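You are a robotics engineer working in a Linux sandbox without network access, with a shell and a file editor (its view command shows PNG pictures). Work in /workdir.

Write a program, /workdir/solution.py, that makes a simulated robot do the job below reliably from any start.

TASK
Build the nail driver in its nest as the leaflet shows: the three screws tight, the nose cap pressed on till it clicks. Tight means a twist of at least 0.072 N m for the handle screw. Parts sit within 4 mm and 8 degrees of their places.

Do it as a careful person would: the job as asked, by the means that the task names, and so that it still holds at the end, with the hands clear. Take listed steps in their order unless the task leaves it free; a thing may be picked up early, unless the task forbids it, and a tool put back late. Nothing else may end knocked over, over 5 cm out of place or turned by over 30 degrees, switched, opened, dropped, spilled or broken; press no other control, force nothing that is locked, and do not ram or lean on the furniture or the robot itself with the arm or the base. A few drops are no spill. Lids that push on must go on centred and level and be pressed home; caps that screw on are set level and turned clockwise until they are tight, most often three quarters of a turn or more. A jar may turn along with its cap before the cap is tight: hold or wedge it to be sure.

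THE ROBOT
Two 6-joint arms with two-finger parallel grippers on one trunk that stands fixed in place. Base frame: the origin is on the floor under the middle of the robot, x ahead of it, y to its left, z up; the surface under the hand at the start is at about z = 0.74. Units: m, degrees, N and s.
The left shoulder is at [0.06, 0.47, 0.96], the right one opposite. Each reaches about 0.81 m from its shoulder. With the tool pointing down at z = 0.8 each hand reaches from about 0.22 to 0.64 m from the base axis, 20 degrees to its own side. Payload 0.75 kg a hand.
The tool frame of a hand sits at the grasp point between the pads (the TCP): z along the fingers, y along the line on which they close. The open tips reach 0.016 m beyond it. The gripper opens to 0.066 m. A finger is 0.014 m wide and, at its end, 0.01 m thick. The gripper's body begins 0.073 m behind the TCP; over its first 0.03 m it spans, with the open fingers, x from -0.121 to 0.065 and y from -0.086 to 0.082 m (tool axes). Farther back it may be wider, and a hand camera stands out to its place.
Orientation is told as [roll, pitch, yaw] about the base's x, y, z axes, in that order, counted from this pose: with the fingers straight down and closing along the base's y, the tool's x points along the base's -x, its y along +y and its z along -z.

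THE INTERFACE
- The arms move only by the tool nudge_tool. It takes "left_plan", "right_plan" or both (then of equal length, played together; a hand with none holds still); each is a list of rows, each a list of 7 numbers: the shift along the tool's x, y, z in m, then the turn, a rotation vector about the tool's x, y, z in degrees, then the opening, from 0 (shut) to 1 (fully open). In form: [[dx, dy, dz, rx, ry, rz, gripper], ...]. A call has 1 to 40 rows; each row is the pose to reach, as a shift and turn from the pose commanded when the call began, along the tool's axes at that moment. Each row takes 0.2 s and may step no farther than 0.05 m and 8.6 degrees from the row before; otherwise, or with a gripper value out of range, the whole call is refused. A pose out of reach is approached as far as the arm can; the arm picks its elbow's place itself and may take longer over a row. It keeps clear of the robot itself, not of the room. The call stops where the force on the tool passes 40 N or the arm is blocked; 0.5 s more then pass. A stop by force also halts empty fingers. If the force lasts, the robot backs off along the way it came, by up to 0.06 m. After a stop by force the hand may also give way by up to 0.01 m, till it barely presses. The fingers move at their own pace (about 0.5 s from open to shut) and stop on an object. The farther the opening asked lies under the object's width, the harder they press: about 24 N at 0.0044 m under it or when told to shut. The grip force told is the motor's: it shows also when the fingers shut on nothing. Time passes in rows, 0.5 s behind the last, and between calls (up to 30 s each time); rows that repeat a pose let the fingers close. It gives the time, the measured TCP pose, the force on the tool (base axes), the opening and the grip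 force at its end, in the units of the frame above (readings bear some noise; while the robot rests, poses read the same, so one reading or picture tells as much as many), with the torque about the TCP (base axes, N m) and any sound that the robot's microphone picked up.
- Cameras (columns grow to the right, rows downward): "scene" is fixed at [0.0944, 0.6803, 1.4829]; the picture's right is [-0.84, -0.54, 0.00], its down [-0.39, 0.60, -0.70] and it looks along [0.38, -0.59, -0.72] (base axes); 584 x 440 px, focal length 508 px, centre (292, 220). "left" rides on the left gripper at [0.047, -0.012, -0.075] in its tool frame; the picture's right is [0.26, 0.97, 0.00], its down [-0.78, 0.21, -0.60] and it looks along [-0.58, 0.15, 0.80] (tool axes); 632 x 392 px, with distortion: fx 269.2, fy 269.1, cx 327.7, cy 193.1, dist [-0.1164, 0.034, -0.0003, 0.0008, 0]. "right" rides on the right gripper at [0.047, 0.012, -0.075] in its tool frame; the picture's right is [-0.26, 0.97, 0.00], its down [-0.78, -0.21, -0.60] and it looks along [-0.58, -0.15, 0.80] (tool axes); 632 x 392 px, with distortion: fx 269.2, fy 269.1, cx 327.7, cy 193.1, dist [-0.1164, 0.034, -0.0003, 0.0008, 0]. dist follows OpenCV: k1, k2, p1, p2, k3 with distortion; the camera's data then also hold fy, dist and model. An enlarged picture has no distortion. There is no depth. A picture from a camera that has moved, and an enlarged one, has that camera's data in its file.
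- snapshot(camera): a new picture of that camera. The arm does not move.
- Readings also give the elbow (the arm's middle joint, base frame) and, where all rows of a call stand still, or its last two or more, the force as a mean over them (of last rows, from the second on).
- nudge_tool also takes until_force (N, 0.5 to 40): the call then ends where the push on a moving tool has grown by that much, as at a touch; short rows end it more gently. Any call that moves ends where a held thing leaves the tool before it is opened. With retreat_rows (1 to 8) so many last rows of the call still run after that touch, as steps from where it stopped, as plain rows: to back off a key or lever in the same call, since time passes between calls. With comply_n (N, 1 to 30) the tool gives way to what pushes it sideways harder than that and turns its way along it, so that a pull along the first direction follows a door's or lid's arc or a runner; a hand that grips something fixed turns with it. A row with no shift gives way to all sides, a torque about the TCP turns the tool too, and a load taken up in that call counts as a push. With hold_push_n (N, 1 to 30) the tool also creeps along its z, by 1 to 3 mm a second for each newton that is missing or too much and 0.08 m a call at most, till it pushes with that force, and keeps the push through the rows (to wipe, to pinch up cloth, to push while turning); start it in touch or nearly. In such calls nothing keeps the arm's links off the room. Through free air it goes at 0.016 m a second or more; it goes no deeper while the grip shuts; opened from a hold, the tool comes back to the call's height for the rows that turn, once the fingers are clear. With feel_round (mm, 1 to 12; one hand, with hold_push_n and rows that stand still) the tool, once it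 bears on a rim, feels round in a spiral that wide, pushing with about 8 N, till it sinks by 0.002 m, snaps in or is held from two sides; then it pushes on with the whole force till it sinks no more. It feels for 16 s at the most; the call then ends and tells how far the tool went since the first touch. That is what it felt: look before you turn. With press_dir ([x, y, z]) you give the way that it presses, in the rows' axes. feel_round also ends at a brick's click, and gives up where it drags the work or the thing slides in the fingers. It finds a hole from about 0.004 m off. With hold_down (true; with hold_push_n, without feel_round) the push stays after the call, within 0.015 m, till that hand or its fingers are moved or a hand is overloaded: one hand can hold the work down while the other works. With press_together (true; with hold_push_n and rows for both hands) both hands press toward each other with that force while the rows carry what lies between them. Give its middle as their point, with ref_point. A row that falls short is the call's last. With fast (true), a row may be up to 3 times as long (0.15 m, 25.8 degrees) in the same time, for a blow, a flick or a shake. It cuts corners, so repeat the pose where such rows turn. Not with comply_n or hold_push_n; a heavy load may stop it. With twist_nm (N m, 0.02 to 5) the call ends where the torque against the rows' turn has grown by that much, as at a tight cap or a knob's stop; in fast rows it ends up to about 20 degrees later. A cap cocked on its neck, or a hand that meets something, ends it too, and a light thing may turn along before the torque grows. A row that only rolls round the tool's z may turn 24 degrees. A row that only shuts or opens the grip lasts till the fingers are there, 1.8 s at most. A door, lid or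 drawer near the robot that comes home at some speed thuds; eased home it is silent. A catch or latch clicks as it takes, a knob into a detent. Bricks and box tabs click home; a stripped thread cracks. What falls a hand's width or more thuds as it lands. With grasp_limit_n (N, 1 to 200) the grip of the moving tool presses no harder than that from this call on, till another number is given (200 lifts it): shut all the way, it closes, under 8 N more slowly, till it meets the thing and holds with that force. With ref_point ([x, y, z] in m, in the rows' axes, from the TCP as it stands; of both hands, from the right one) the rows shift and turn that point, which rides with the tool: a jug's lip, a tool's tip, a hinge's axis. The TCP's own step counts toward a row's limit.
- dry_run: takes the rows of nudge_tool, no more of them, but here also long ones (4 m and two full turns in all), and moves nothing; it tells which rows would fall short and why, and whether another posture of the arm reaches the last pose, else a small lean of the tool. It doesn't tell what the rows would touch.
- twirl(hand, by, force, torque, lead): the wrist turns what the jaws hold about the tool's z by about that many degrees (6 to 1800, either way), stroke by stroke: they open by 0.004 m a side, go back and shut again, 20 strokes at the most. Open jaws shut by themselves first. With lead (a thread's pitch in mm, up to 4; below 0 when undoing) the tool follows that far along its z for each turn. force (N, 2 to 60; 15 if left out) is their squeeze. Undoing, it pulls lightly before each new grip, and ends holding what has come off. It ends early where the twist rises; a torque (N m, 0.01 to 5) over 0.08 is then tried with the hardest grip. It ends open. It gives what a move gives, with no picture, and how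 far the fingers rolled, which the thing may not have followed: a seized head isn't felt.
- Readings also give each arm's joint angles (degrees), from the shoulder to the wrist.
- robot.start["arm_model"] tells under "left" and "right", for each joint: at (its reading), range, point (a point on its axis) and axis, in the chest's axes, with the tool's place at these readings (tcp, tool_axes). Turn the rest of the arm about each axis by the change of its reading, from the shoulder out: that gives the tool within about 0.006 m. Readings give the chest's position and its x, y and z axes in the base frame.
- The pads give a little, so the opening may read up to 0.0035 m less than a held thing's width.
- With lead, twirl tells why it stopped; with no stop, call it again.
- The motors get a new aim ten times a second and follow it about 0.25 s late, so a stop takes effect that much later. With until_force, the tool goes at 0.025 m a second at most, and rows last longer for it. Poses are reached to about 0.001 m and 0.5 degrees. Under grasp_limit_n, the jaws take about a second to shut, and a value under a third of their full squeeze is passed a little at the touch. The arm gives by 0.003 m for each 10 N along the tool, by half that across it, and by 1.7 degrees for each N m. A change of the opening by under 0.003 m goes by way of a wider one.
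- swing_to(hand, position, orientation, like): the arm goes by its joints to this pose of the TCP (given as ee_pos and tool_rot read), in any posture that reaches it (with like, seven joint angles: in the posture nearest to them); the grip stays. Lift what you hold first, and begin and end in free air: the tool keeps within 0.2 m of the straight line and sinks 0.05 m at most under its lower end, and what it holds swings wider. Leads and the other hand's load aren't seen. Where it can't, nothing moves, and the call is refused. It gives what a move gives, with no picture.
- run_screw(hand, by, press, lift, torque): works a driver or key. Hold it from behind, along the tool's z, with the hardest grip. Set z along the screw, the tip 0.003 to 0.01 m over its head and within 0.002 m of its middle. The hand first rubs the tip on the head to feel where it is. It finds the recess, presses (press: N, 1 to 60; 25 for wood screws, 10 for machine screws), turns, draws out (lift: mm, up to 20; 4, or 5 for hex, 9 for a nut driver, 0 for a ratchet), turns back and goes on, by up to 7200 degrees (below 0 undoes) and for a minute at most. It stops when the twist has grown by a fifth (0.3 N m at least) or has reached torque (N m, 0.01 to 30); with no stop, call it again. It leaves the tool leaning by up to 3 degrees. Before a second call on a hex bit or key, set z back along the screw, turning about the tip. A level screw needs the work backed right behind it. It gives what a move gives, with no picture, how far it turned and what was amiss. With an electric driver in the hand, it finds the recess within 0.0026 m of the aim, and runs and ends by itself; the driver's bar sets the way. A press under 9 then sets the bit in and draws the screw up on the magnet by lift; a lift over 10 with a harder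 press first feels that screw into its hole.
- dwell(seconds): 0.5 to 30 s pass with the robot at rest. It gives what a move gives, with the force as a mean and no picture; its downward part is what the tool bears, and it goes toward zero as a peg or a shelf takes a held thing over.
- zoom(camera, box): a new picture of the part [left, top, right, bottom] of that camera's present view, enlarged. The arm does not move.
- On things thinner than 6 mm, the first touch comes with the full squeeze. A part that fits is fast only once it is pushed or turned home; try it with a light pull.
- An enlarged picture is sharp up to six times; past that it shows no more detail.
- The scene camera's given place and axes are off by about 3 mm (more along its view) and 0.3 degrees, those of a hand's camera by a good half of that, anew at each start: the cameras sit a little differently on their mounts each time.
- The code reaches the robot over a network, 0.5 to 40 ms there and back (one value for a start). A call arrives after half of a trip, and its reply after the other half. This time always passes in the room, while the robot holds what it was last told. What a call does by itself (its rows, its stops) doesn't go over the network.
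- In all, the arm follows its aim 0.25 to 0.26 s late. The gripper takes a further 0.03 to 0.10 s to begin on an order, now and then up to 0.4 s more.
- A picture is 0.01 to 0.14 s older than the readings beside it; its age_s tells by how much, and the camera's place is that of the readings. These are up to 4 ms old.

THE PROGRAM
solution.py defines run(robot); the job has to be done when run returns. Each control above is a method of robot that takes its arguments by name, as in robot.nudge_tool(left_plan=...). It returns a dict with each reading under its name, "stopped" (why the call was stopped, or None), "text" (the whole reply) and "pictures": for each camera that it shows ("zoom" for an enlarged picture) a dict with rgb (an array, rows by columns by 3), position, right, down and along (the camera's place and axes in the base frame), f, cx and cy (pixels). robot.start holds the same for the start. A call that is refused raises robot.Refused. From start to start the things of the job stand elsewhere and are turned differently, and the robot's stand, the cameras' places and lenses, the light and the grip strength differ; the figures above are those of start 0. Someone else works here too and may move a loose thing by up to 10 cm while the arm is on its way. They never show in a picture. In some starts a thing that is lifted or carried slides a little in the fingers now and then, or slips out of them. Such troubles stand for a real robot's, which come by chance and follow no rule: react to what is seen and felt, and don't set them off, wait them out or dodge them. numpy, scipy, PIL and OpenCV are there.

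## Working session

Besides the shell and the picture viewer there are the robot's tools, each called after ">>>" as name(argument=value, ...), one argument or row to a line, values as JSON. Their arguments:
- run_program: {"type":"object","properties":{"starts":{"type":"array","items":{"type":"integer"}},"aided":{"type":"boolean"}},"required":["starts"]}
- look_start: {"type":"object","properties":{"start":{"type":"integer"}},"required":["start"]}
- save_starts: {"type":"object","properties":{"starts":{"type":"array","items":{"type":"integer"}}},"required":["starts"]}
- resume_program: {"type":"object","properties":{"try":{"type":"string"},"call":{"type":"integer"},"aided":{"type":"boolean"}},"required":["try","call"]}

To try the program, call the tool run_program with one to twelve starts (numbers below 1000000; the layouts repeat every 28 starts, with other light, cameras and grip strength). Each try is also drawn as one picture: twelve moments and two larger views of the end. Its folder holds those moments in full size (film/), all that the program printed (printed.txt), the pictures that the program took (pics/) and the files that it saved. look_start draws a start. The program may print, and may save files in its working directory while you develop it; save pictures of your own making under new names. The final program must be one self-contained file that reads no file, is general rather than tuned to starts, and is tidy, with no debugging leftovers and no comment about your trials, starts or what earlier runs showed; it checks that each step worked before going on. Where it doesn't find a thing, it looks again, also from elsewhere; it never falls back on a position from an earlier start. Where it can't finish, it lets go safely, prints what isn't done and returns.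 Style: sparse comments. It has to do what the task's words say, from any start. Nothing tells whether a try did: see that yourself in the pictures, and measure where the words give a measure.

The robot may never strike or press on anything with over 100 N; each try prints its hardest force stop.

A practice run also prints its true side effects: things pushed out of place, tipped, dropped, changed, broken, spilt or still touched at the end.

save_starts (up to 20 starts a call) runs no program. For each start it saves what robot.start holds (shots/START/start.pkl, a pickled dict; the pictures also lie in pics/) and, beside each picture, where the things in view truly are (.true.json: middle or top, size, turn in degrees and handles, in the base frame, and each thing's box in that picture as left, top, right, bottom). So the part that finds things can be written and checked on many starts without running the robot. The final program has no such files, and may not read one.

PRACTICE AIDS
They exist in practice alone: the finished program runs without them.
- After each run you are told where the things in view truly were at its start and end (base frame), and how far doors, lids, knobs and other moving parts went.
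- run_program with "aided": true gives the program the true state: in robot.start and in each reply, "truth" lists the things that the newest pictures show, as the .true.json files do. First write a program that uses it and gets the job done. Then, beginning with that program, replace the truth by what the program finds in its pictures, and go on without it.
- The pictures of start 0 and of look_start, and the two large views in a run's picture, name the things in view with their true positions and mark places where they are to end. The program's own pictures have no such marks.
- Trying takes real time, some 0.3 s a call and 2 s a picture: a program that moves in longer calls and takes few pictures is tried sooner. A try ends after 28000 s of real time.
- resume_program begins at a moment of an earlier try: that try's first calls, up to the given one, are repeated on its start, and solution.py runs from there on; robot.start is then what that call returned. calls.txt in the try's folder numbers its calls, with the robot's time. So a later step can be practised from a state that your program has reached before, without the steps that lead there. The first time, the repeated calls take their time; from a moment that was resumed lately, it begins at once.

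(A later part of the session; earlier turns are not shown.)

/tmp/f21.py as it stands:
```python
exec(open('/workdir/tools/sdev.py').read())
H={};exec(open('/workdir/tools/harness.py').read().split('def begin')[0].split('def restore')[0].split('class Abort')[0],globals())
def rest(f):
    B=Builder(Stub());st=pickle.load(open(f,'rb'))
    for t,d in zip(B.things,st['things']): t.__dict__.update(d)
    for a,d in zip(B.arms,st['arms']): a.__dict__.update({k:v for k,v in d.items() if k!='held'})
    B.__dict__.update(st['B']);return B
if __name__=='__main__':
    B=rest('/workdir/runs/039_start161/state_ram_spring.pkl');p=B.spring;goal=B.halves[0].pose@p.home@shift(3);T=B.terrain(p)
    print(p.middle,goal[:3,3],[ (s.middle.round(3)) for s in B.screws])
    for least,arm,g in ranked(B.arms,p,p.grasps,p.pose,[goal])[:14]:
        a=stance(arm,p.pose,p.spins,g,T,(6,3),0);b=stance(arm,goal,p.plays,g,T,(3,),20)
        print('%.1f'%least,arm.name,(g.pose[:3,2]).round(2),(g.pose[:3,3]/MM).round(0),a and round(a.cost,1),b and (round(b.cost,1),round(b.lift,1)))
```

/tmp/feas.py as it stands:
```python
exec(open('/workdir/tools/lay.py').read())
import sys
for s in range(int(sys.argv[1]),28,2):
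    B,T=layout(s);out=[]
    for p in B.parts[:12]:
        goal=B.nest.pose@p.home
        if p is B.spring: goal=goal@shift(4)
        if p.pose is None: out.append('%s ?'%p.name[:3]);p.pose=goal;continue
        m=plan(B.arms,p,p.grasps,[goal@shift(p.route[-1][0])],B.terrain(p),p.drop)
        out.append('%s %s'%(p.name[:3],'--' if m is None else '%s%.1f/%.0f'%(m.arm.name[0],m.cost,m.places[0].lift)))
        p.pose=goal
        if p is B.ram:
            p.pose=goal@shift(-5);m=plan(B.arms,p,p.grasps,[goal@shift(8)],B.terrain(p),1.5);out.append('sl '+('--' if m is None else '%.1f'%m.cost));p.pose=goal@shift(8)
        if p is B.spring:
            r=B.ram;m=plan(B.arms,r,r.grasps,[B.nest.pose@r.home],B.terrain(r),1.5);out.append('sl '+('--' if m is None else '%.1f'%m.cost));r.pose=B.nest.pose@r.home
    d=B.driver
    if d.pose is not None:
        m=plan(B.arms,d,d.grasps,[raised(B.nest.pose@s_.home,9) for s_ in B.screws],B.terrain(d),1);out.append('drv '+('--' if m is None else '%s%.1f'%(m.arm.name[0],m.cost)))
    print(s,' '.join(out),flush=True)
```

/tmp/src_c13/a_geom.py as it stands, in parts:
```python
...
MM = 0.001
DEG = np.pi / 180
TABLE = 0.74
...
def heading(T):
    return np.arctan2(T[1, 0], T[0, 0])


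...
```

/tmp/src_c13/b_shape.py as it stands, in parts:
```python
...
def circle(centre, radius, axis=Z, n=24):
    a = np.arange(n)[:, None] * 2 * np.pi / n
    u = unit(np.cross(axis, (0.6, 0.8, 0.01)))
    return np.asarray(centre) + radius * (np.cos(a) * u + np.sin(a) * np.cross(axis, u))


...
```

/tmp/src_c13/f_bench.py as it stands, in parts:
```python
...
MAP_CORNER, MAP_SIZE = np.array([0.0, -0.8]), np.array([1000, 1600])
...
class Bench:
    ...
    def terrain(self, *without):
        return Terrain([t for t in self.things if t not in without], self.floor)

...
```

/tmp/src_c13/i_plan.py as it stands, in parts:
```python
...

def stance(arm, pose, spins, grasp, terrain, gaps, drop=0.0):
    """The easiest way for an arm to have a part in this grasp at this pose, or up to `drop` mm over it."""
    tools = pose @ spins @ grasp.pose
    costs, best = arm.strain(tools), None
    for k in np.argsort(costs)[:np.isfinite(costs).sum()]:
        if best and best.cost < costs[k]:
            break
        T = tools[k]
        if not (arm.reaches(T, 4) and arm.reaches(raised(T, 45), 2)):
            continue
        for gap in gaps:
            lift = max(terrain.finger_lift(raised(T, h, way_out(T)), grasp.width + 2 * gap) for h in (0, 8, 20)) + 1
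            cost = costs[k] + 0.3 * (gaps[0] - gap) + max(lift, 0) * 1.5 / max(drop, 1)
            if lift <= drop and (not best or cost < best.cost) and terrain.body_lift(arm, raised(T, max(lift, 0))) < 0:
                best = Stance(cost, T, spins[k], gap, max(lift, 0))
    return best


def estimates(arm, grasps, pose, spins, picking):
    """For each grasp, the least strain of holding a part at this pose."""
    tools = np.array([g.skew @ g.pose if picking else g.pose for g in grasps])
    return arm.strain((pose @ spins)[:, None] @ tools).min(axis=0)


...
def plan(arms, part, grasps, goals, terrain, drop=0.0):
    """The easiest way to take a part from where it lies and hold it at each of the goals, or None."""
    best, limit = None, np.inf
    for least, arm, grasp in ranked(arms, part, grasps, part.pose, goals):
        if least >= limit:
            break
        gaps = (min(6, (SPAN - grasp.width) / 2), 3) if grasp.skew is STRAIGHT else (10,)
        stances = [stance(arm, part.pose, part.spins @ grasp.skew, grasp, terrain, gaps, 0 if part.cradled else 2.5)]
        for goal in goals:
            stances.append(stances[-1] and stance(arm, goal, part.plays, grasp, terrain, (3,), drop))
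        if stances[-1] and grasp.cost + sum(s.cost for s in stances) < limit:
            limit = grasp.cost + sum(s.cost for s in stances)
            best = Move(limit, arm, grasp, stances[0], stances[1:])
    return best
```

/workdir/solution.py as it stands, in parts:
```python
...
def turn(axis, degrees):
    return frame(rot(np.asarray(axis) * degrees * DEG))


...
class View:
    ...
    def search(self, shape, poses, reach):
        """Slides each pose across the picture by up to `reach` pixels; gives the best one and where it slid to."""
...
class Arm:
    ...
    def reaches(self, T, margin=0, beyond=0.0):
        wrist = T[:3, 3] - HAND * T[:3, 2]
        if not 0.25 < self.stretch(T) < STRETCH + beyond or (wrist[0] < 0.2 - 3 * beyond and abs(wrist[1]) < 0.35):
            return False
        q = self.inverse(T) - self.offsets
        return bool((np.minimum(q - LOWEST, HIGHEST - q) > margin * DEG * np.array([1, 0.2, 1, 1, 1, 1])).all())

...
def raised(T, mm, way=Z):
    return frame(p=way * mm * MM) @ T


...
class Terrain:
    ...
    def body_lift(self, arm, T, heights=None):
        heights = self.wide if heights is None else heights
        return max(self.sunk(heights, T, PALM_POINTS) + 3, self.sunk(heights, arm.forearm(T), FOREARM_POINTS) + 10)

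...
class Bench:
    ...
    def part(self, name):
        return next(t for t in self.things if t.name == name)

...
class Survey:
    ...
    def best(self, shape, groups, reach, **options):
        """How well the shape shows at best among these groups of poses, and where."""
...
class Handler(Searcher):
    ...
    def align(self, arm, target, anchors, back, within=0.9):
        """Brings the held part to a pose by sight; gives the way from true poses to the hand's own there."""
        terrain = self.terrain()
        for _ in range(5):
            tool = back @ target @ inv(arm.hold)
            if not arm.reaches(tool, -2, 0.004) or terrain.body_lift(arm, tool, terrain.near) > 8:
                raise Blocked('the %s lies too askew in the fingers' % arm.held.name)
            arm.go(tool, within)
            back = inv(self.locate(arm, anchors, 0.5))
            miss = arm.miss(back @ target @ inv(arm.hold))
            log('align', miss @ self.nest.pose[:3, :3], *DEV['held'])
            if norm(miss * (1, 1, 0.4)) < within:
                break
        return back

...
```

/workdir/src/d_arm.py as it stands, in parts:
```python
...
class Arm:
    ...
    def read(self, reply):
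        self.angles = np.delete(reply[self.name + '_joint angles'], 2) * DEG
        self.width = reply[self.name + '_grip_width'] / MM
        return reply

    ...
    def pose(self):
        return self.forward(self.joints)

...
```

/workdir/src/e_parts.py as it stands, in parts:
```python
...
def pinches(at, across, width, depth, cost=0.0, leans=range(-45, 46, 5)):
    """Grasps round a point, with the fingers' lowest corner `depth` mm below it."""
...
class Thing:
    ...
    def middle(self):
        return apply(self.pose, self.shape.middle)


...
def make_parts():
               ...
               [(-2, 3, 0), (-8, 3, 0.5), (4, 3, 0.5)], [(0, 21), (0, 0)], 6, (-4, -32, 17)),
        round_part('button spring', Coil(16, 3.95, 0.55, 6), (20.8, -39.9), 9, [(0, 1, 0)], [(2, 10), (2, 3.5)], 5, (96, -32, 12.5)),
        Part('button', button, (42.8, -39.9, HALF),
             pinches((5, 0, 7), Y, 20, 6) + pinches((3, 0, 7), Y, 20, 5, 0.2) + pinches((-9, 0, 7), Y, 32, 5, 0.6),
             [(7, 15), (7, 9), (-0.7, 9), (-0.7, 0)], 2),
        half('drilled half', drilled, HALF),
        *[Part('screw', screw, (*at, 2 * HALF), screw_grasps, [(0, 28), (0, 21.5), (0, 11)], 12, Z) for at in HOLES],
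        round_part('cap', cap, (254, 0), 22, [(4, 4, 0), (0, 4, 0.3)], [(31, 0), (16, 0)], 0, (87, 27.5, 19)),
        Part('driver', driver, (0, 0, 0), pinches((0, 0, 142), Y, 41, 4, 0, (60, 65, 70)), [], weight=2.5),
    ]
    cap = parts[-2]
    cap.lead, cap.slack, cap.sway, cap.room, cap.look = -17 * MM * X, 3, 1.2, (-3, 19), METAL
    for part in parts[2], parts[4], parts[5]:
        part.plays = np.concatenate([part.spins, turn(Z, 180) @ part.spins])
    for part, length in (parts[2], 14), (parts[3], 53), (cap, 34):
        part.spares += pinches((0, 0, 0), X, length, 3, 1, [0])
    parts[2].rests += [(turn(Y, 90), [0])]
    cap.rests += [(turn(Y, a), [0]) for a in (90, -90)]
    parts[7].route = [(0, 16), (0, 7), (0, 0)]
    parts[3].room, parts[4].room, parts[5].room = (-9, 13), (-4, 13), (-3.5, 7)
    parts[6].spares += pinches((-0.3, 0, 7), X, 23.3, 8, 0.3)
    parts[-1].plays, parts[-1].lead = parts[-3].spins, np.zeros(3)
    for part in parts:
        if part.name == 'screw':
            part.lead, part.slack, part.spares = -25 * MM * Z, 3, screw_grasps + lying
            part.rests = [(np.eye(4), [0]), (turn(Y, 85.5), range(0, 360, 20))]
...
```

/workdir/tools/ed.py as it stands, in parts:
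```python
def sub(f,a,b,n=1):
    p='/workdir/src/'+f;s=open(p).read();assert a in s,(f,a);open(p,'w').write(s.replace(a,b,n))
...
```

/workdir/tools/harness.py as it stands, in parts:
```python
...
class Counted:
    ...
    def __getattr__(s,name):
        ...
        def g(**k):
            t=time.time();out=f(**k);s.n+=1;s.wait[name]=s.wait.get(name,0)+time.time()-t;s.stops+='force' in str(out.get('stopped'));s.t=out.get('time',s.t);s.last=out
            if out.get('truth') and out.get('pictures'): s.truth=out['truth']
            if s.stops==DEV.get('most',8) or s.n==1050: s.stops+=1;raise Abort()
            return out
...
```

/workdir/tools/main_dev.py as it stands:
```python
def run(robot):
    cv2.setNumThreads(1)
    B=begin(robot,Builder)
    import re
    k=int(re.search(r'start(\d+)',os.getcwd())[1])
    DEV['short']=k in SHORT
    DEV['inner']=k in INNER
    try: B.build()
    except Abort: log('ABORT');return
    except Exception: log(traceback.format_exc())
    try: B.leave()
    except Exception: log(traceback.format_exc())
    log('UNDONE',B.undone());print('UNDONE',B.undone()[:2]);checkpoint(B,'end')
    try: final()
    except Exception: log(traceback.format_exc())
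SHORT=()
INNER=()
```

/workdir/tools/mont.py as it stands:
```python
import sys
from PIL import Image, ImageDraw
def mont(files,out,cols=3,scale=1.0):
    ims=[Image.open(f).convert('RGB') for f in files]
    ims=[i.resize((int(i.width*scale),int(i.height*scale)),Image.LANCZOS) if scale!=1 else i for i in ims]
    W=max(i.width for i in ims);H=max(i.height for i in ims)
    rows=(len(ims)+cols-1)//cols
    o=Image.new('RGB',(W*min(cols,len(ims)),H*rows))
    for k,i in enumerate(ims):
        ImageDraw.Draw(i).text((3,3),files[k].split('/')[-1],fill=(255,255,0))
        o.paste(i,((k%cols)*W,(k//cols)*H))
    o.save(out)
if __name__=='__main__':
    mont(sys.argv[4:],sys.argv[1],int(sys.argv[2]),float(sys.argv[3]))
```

```bash
cd /workdir && cat tools/feas.py; cat tools/lay.py; cat > /tmp/q/c21.py <<'EOF'
__name__='x'
exec(open('/tmp/f21.py').read())
def log(*a): pass
for run in ('041_start189','039_start161'):
  B=rest('/workdir/runs/%s/state_looked.pkl'%run);p=B.cap
  for q in B.parts[1:7]: q.pose=None
  T=B.terrain(p)
  print(p.middle,heading(p.pose)/DEG,'rack',B.rack.pose[:3,3],heading(B.rack.pose)/DEG,'nest',B.nest.pose[:3,3])
  for arm in B.arms:
    for g in p.spares:
        if not np.isfinite(estimates(arm,[g],p.pose,p.spins,True)[0]): continue
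        s=stance(arm,p.pose,p.spins,g,T,(6,3),0)
        if s: print(arm.name,g.pose[:3,2].round(2),round(s.cost,1))
  im=np.uint8(np.clip((T.exact-TABLE)/.12*255,0,255))[150:900,300:1200]
  im=cv2.cvtColor(im,cv2.COLOR_GRAY2BGR);c=np.int32((p.middle[:2]-MAP_CORNER)/MM)-(150,300);cv2.circle(im,(int(c[1]),int(c[0])),5,(0,0,255),-1)
  cv2.imwrite('/tmp/q/m.png',cv2.resize(im[::-1,::-1],None,fx=.6,fy=.6))
EOF
python3 /tmp/q/c21.py
```

```text
import sys
exec(open('/workdir/tools/lay.py').read())
for s in map(int,sys.argv[1:]):
    B,T=layout(s);out=[];H=B.nest.pose
    for p in B.screws: p.pose=None
    def pl(p,goal,grasps=None,drop=None):
        if p.pose is None: p.pose=goal;out.append("?");return
        m=plan(B.arms,p,grasps or p.grasps,[goal],B.terrain(p),p.drop if drop is None else drop)
        out.append('%s:%s'%(p.name.replace(' spring','S').replace(' half',''),'NONE' if m is None else '%s%.1f/%.1f/%.1f'%(m.arm.name[0],m.cost,m.pick.lift,m.places[0].lift)));p.pose=goal;p.cradled=False
    def slide(at,x):
        ram=B.ram;d=np.clip(x-at,-10.5,10.5);spot=np.mean(POCKETS[2])-97-at-d/2
        pl(ram,H@ram.home@shift(x),pinches((spot,0,0),Y,17.5,-1.5,leans=range(-30,31,5)),1.5)
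    for p in B.parts[:8]+[B.cap]:
        pl(p,H@p.home@shift(p.route[-1][0]+3*(p is B.spring)))
        if p is B.ram: slide(-3.5,6.5)
        if p is B.spring: slide(6.5,-1)
    print(s,*out,flush=True)
exec(open('/workdir/tools/sdev.py').read())
NAMES={'pegged half':'pegged handle half','drilled half':'drilled handle half','button':'release button','screw':'handle screw'}
def nestof(s):
    T=truth(s)
    if 'screw stand' in T:
        c=T['screw stand'][0]['centre'];return flat(c[0]+.1,c[1]+.35,.746,-np.pi/2)
    p=pickle.load(open(f'/workdir/shots/{s}/start.pkl','rb'))['pictures']['scene'];v=View(p,campose(p));best=[]
    for x in (.362,.412,.462):
        for y in np.arange(-.035,.166,.05):
            N=flat(x,y,.746,-np.pi/2);best.append((v.track(NEST,[N],unsure(v,N,4,.4),10)[2],x,y))
    b=max(best);return flat(b[1],b[2],.746,-np.pi/2)
def layout(s):
    T=truth(s)
    for k in LOGS:
        if k%28==s: T={**T,**load(k)[1]}
    B=Bench(Stub());B.nest.pose=nestof(s);B.floor=TABLE+.04;B.edge=B.nest.pose[0,3]-.168
    if 'works board' in T:
        t=T['works board'][0];B.board.pose=flat(*t['centre'][:2],TABLE,t['yaw']*DEG)
    if 'electric cross screwdriver' in T:
        t=T['electric cross screwdriver'][0];B.rack.pose=B.part('driver').pose=flat(*t['centre'][:2],TABLE+.006,t['yaw']*DEG)
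    B.leaflet.pose=flat(B.nest.middle[0]+.27,B.nest.middle[1],TABLE,0)
    B.stand.pose=flat(B.nest.pose[0,3]-.1,B.nest.pose[1,3]-.35,TABLE,-np.pi/2)
    k=0
    for p in B.parts:
        if p.cradled: p.pose=None if B.board.pose is None else B.board.pose@p.cradle
        elif p.name=='screw':
            L=T.get('handle screw',[])
            if k<len(L):
                t=L[k];p.pose=placed(p.shape,t['centre'][:2],max(TABLE,t['foot_top_z'][0]),turn(Z,t['yaw'])@turn(Y,85.5 if t['tilt']>45 else 0))
            k+=1
        elif p.name in NAMES and NAMES[p.name] in T: p.pose=truepose(T[NAMES[p.name]][0],p.name)
    return B,T
[ 0.62 -0.2   0.76] -95.00220196493667 rack [ 0.46 -0.29  0.75] -93.789858888044 nest [0.47 0.17 0.75]
[ 0.62 -0.2   0.76] -94.88250370277176 rack [ 0.46 -0.29  0.75] -93.65652406500516 nest [0.47 0.17 0.75]
```

View /tmp/q/m.png

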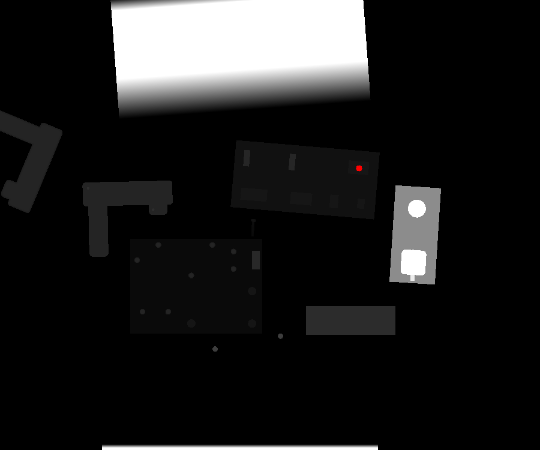

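```bash
cd /workdir && python3 - <<'EOF' > /tmp/q/states.txt
import glob,re
S={}
for f in sorted(glob.glob('runs/0[34]*_start*/state_looked.pkl')):
    r,s=map(int,re.search(r'runs/(\d+)_start(\d+)',f).groups())
    if r>=35: S[s%28]=f
for k in sorted(S): print(k,S[k])
EOF
cat /tmp/q/states.txt | tr '\n' ' '; cat > /tmp/q/e3.py <<'EOF'
exec(open('/workdir/tools/ed.py').read())
sub('e_parts.py',"""    parts[2].rests += [(turn(Y, 90), [0])]
""","""    cap.spares += pinches((0, 0, 0), Y, 22, 2, 0.8)
    parts[2].rests += [(turn(Y, 90), [0])]
""")
EOF
python3 /tmp/q/e3.py; python3 /tmp/q/c21.py; tools/build.sh tools/harness.py tools/main_dev.py
cat > /tmp/q/all.sh <<'EOF'
cd /workdir; cp solution.py /tmp/q/sol.py
one(){ echo "$1: $(OMP_NUM_THREADS=1 OPENBLAS_NUM_THREADS=1 python3 tools/mock.py /tmp/q/sol.py $2 0 0 2>&1 | grep -v FIND | sed 's/array.*//; s/{.*//' | tr '\n' ' ' | cut -c1-400)"; }
export -f one
cat /tmp/q/states.txt | xargs -P2 -L1 bash -c 'one $0 $1'
EOF
timeout 560 bash /tmp/q/all.sh
```

```text
0 runs/041_start168/state_looked.pkl 1 runs/035_start85/state_looked.pkl 2 runs/041_start170/state_looked.pkl 3 runs/039_start143/state_looked.pkl 4 runs/035_start88/state_looked.pkl 5 runs/035_start89/state_looked.pkl 6 runs/038_start118/state_looked.pkl 7 runs/039_start147/state_looked.pkl 8 runs/041_start176/state_looked.pkl 9 runs/035_start93/state_looked.pkl 10 runs/041_start178/state_looked.pkl 11 runs/041_start179/state_looked.pkl 13 runs/039_start153/state_looked.pkl 14 runs/038_start126/state_looked.pkl 15 runs/041_start183/state_looked.pkl 16 runs/041_start184/state_looked.pkl 17 runs/038_start129/state_looked.pkl 18 runs/041_start186/state_looked.pkl 19 runs/041_start187/state_looked.pkl 20 runs/038_start132/state_looked.pkl 21 runs/041_start189/state_looked.pkl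 22 runs/041_start190/state_looked.pkl 23 runs/038_start135/state_looked.pkl 24 runs/038_start136/state_looked.pkl 25 runs/038_start137/state_looked.pkl 26 runs/041_start194/state_looked.pkl 27 runs/038_start139/state_looked.pkl [ 0.62 -0.2   0.76] -95.00220196493667 rack [ 0.46 -0.29  0.75] -93.789858888044 nest [0.47 0.17 0.75]
right [ 0.09  0.   -1.  ] 0.6
right [ 0.17  0.   -0.98] 1.2
right [ 0.26  0.   -0.97] 2.7
[ 0.62 -0.2   0.76] -94.88250370277176 rack [ 0.46 -0.29  0.75] -93.65652406500516 nest [0.47 0.17 0.75]
right [ 0.09  0.   -1.  ] 0.6
right [ 0.17  0.   -0.98] 1.2
right [ 0.26  0.   -0.97] 2.8
1: 3 ASIDE screw 0 ('right',  18 ASIDE screw 0 ('right',  undone [] 
0: 0 ASIDE screw 0 ('left',  13 ASIDE screw 0 ('left',  undone [] 
3: undone [] calls 440 18s  
2: 0 ASIDE screw 0 ('right',  undone [] 
5: 0 ASIDE screw 0 ('right',  15 ASIDE screw 0 ('right',  undone [] 
4: 0 ASIDE screw 0 ('right',  429 LOST cap Blocked the cap lies too askew in the fingers  445 LOST cap Blocked the cap lies too askew in the fingers  461 LOST cap Blocked the cap lies too askew in the fingers  477 LOST cap Blocked the cap lies too askew in the fingers  493 LOST cap Blocked the cap lies too askew in the fingers  undone [] 
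7: 0 ASIDE screw 0 ('right',  191 ASIDE button 0 ('left',  undone [] 
6: 0 ASIDE screw 0 ('right',  15 ASIDE screw 0 ('right',  28 ASIDE screw 0 ('left',  undone [] 
9: 0 ASIDE screw 0 ('right',  15 ASIDE screw 0 ('right',  undone [] 
8: 0 ASIDE screw 0 ('right',  13 ASIDE screw 0 ('right',  203 ASIDE button 0 ('left',  undone [] 
10: 0 ASIDE screw 0 ('right',  14 ASIDE screw 0 ('right',  27 ASIDE screw 0 ('left',  undone [] 
11: 0 ASIDE screw 0 ('right',  218 ASIDE drilled half 0 ('left',  242 ASIDE drilled half 0 ('left',  267 ASIDE drilled half 0 ('left',  292 ASIDE drilled half 0 ('left',  317 ASIDE drilled half 0 ('left',  342 ASIDE drilled half 0 ('left',  368 ASIDE drilled half 0 ('left',  391 ASIDE drilled half 0 ('left',  FAILED the drilled half would not go into its place undone ['the drilled half is not in its p
13: 0 ASIDE screw 0 ('left',  183 ASIDE button 0 ('left',  undone [] 
14: 0 ASIDE screw 0 ('right',  14 ASIDE screw 0 ('right',  undone [] 
15: 48 ASIDE buffer 0 ('right',  302 ASIDE screw 0 None FAILED the screw is out of reach undone ['the screw is not in its place', 'the cap is not in its place', 'a screw is not tight', 'a screw is not tight', 'a screw is not tight', 'the cap has not clicked'] 
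16: 0 ASIDE screw 0 ('left',  undone [] 
17: 0 ASIDE screw 0 ('right',  15 ASIDE screw 0 ('right',  28 ASIDE screw 0 ('left',  undone [] 
19: 173 ASIDE button 0 ('right',  undone [] 
18: 203 ASIDE drilled half 0 ('left',  226 ASIDE drilled half 0 ('left',  250 ASIDE drilled half 0 ('left',  274 ASIDE drilled half 0 ('left',  297 ASIDE drilled half 0 ('left',  320 ASIDE drilled half 0 ('left',  343 ASIDE drilled half 0 ('left',  368 ASIDE drilled half 0 ('left',  FAILED the drilled half would not go into its place undone ['the drilled half is not in its place', 'the screw is not in
20: 0 ASIDE screw 0 ('right',  undone [] 
22: 0 ASIDE screw 0 ('left',  undone [] 
21: 48 ASIDE buffer 0 ('right',  133 ASIDE ram spring 0 ('right',  187 ASIDE button spring 0 ('right',  232 ASIDE button 0 ('right',  362 ASIDE screw 0 ('right',  509 ASIDE cap 0 ('right',  undone [] 
23: 0 ASIDE screw 0 ('right',  undone [] 
24: 0 ASIDE screw 0 ('right',  undone [] 
25: 0 ASIDE screw 0 ('left',  216 ASIDE drilled half 0 ('left',  240 ASIDE drilled half 0 ('left',  263 ASIDE drilled half 0 ('left',  286 ASIDE drilled half 0 ('left',  309 ASIDE drilled half 0 ('left',  332 ASIDE drilled half 0 ('left',  355 ASIDE drilled half 0 ('left',  378 ASIDE drilled half 0 ('left',  FAILED the drilled half would not go into its place undone ['the drilled half is not in its pl
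26: 0 ASIDE screw 0 ('right',  13 ASIDE screw 0 ('right',  195 ASIDE button 0 ('right',  240 ASIDE drilled half 0 ('left',  265 ASIDE drilled half 0 ('left',  291 ASIDE drilled half 0 ('left',  315 ASIDE drilled half 0 ('left',  340 ASIDE drilled half 0 ('left',  365 ASIDE drilled half 0 ('left',  389 ASIDE drilled half 0 ('left',  413 ASIDE drilled half 0 ('left',  FAILED the drilled half would not g
27: undone [] calls 440 26s  
```

```bash
cd /workdir && sed "s/raise Blocked('the %s lies too askew in the fingers' % arm.held.name)/print(arm.name,arm.reaches(tool,-2,.004),arm.stretch(tool),terrain.body_lift(arm,tool,terrain.near),terrain.sunk(terrain.near,tool,PALM_POINTS),(arm.inverse(tool)\/DEG).round(),tool[:3,3],tool[:3,2],self.rack.pose[:3,3]);raise Failed('x')/" solution.py > /tmp/q/sol2.py && python3 tools/mock.py /tmp/q/sol2.py runs/035_start88/state_looked.pkl 0 0 1 | tail -8 | cut -c1-250
```

```text
419 sight cap 0.80 [ 0.  0.  0.  0.  0. -0.]
422 pick miss [0.03 0.23 0.11] width 21.0
424 lifted [0.8] [-0.29 -0.14 -0.25  0.    0.   -0.  ]
428 over left [0.8 0.8] [ 0.24 -0.29  0.27  0.01 -0.01  0.01]
right True 0.42637165986979825 76.17066339508737 73.17066339508737 [ 34.  32. 102.   0.  46. 124.] [ 0.41 -0.23  0.78] [-0.  0. -1.] [ 0.4  -0.37  0.75]
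FAILED x
undone ['the cap is not in its place', 'the cap has not clicked']
calls 434 28s {'FOUND': 1, 'stopover': 1, 'ASIDE': 1, 'sight': 16, 'pick': 16, 'set': 1, 'TRUTH': 14, 'FIND': 1, 'PLAN': 12, 'lifted': 10, 'over': 12, 'align': 14, 'step': 19, 'arrived': 11, 'check': 10, 'SLIDE': 2, 'drag': 2, 'rise': 9, 'aim': 3, 'p
```

```bash
cd /workdir && ls runs/041_start183/film | head -20; python3 -c "
from PIL import Image;import glob
for f in sorted(glob.glob('runs/041_start183/film/*'))[:3]: print(f,Image.open(f).size)"; python3 tools/mont.py /tmp/q/film.png 3 0.6 $(ls runs/041_start183/film/* | sed -n '4,12p')
```

```text
00_0s.png
01_29s.png
02_69s.png
03_117s.png
04_213s.png
05_275s.png
06_392s.png
07_488s.png
08_673s.png
09_830s.png
10_1081s.png
11_1142s.png
runs/041_start183/film/00_0s.png (640, 400)
runs/041_start183/film/01_29s.png (640, 400)
runs/041_start183/film/02_69s.png (640, 400)
```

View /tmp/q/film.png

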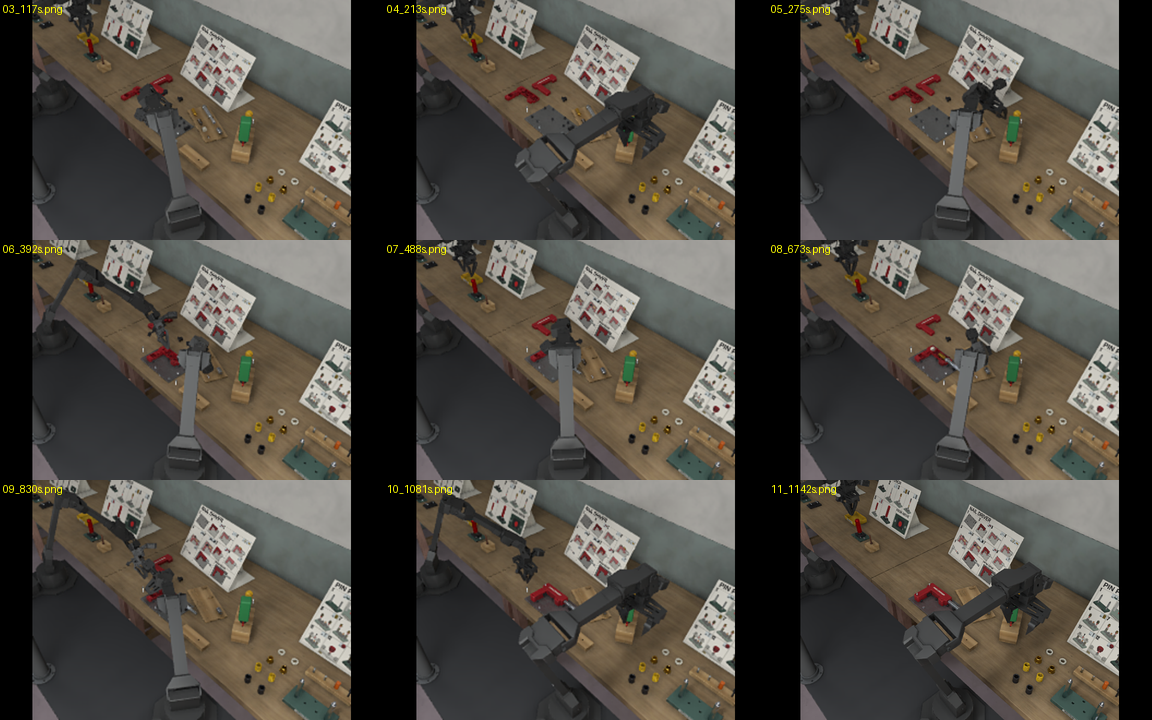

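```bash
cd /workdir && cat > /tmp/q/e4.py <<'EOF'
exec(open('/workdir/tools/ed.py').read())
sub('i_plan.py','''def stance(arm, pose, spins, grasp, terrain, gaps, drop=0.0):
    """The easiest way for an arm to have a part in this grasp at this pose, or up to `drop` mm over it."""
''','''def stance(arm, pose, spins, grasp, terrain, gaps, drop=0.0, run_up=0.0):
    """The easiest way for an arm to have a part in this grasp at this pose, or up to `drop` mm over it.

    The hand must also have room `run_up` mm farther along the part.
    """
''')
sub('i_plan.py','''        T = tools[k]
        if not (arm.reaches(T, 4) and arm.reaches(raised(T, 45), 2)):
''','''        T, before = tools[k], raised(tools[k], run_up, pose[:3, 0])
        if not (arm.reaches(T, 4) and arm.reaches(raised(before, 45), 2)):
''')
sub('i_plan.py','''            if lift <= drop and (not best or cost < best.cost) and terrain.body_lift(arm, raised(T, max(lift, 0))) < 0:
''','''            if (lift <= drop and (not best or cost < best.cost)
                    and all(terrain.body_lift(arm, raised(tool, max(lift, 0))) < 0 for tool in (T, before))):
''')
sub('i_plan.py','''    best, limit = None, np.inf
''','''    best, limit, run_up = None, np.inf, part.route[0][0] - part.route[-1][0]
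''')
sub('i_plan.py',"terrain, (3,), drop))","terrain, (3,), drop, run_up))")
sub('e_parts.py',"(60, 65, 70)), [], weight=2.5)","(60, 65, 70)), [(0, 0)], weight=2.5)")
EOF
python3 /tmp/q/e4.py; sed -i 's/s.n==1050/s.n==1250/' tools/harness.py; tools/build.sh tools/harness.py tools/main_dev.py; python3 tools/lint.py solution.py
grep -v "^15 \|^11 \|^18 \|^25 \|^26 " /tmp/q/states.txt | awk '$1==4||$1==21||$1==0||$1==16||$1==9||$1==27||$1==13||$1==24' > /tmp/q/s2.txt; sed 's#/tmp/q/states.txt#/tmp/q/s2.txt#' /tmp/q/all.sh > /tmp/q/some.sh; timeout 500 bash /tmp/q/some.sh
```

```text
undefined set()
self attrs set()
unused {'restore', '__getattr__', '_', 'run'}
4: 0 ASIDE screw 0 ('right',  undone [] 
0: 0 ASIDE screw 0 ('left',  13 ASIDE screw 0 ('left',  undone [] 
9: 0 ASIDE screw 0 ('right',  15 ASIDE screw 0 ('right',  undone [] 
13: 0 ASIDE screw 0 ('left',  183 ASIDE button 0 ('left',  undone [] 
16: 0 ASIDE screw 0 ('left',  undone [] 
24: 0 ASIDE screw 0 ('right',  undone [] 
21: 48 ASIDE buffer 0 ('right',  133 ASIDE ram spring 0 ('right',  187 ASIDE button spring 0 ('right',  232 ASIDE button 0 ('right',  362 ASIDE screw 0 ('right',  509 ASIDE cap 0 ('right',  undone [] 
27: undone [] calls 440 19s  
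```

```bash
cd /workdir && (python3 tools/mock.py solution.py runs/041_start178/state_looked.pkl 2 3 2>&1 | tail -3 | cut -c1-420) & (cd /workdir; python3 tools/mock.py solution.py runs/041_start176/state_looked.pkl 3 2.5 2>&1 | tail -3| cut -c1-420); wait
```

```text
818 FIND driver [ 418.74 -354.49  856.  ]
undone []
calls 871 59s {'FOUND': 1, 'stopover': 6, 'ASIDE': 6, 'sight': 34, 'LOST': 19, 'FIND': 19, 'pick': 23, 'set': 3, 'TRUTH': 17, 'PLAN': 22, 'lifted': 12, 'over': 11, 'align': 58, 'step': 38, 'check': 11, 'arrived': 9, 'SLIDE': 2, 'drag': 2, 'rub': 10, 'rise': 10, 'aim': 5, 'peck': 5, 'press': 26, 'tip': 4, 'put': 2, 'snap': 3}
FAILED the ram is out of reach
undone ['the ram is not in its place', 'the ram spring is not in its place', 'the button spring is not in its place', 'the button is not in its place', 'the drilled half is not in its place', 'the screw is not in its place', 'the screw is not in its place', 'the screw is not in its place', 'the cap is not in its place', 'a screw is not tight', 'a screw is not tight', 'a screw is not tight', 'the cap has not clicked']
calls 203 156s {'FOUND': 1, 'stopover': 2, 'ASIDE': 3, 'sight': 13, 'pick': 8, 'set': 2, 'TRUTH': 10, 'FIND': 5, 'PLAN': 8, 'LOST': 6, 'lifted': 4, 'over': 4, 'align': 8, 'step': 5, 'arrived': 3, 'check': 10, 'SLIDE': 4, 'drag': 2}
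```

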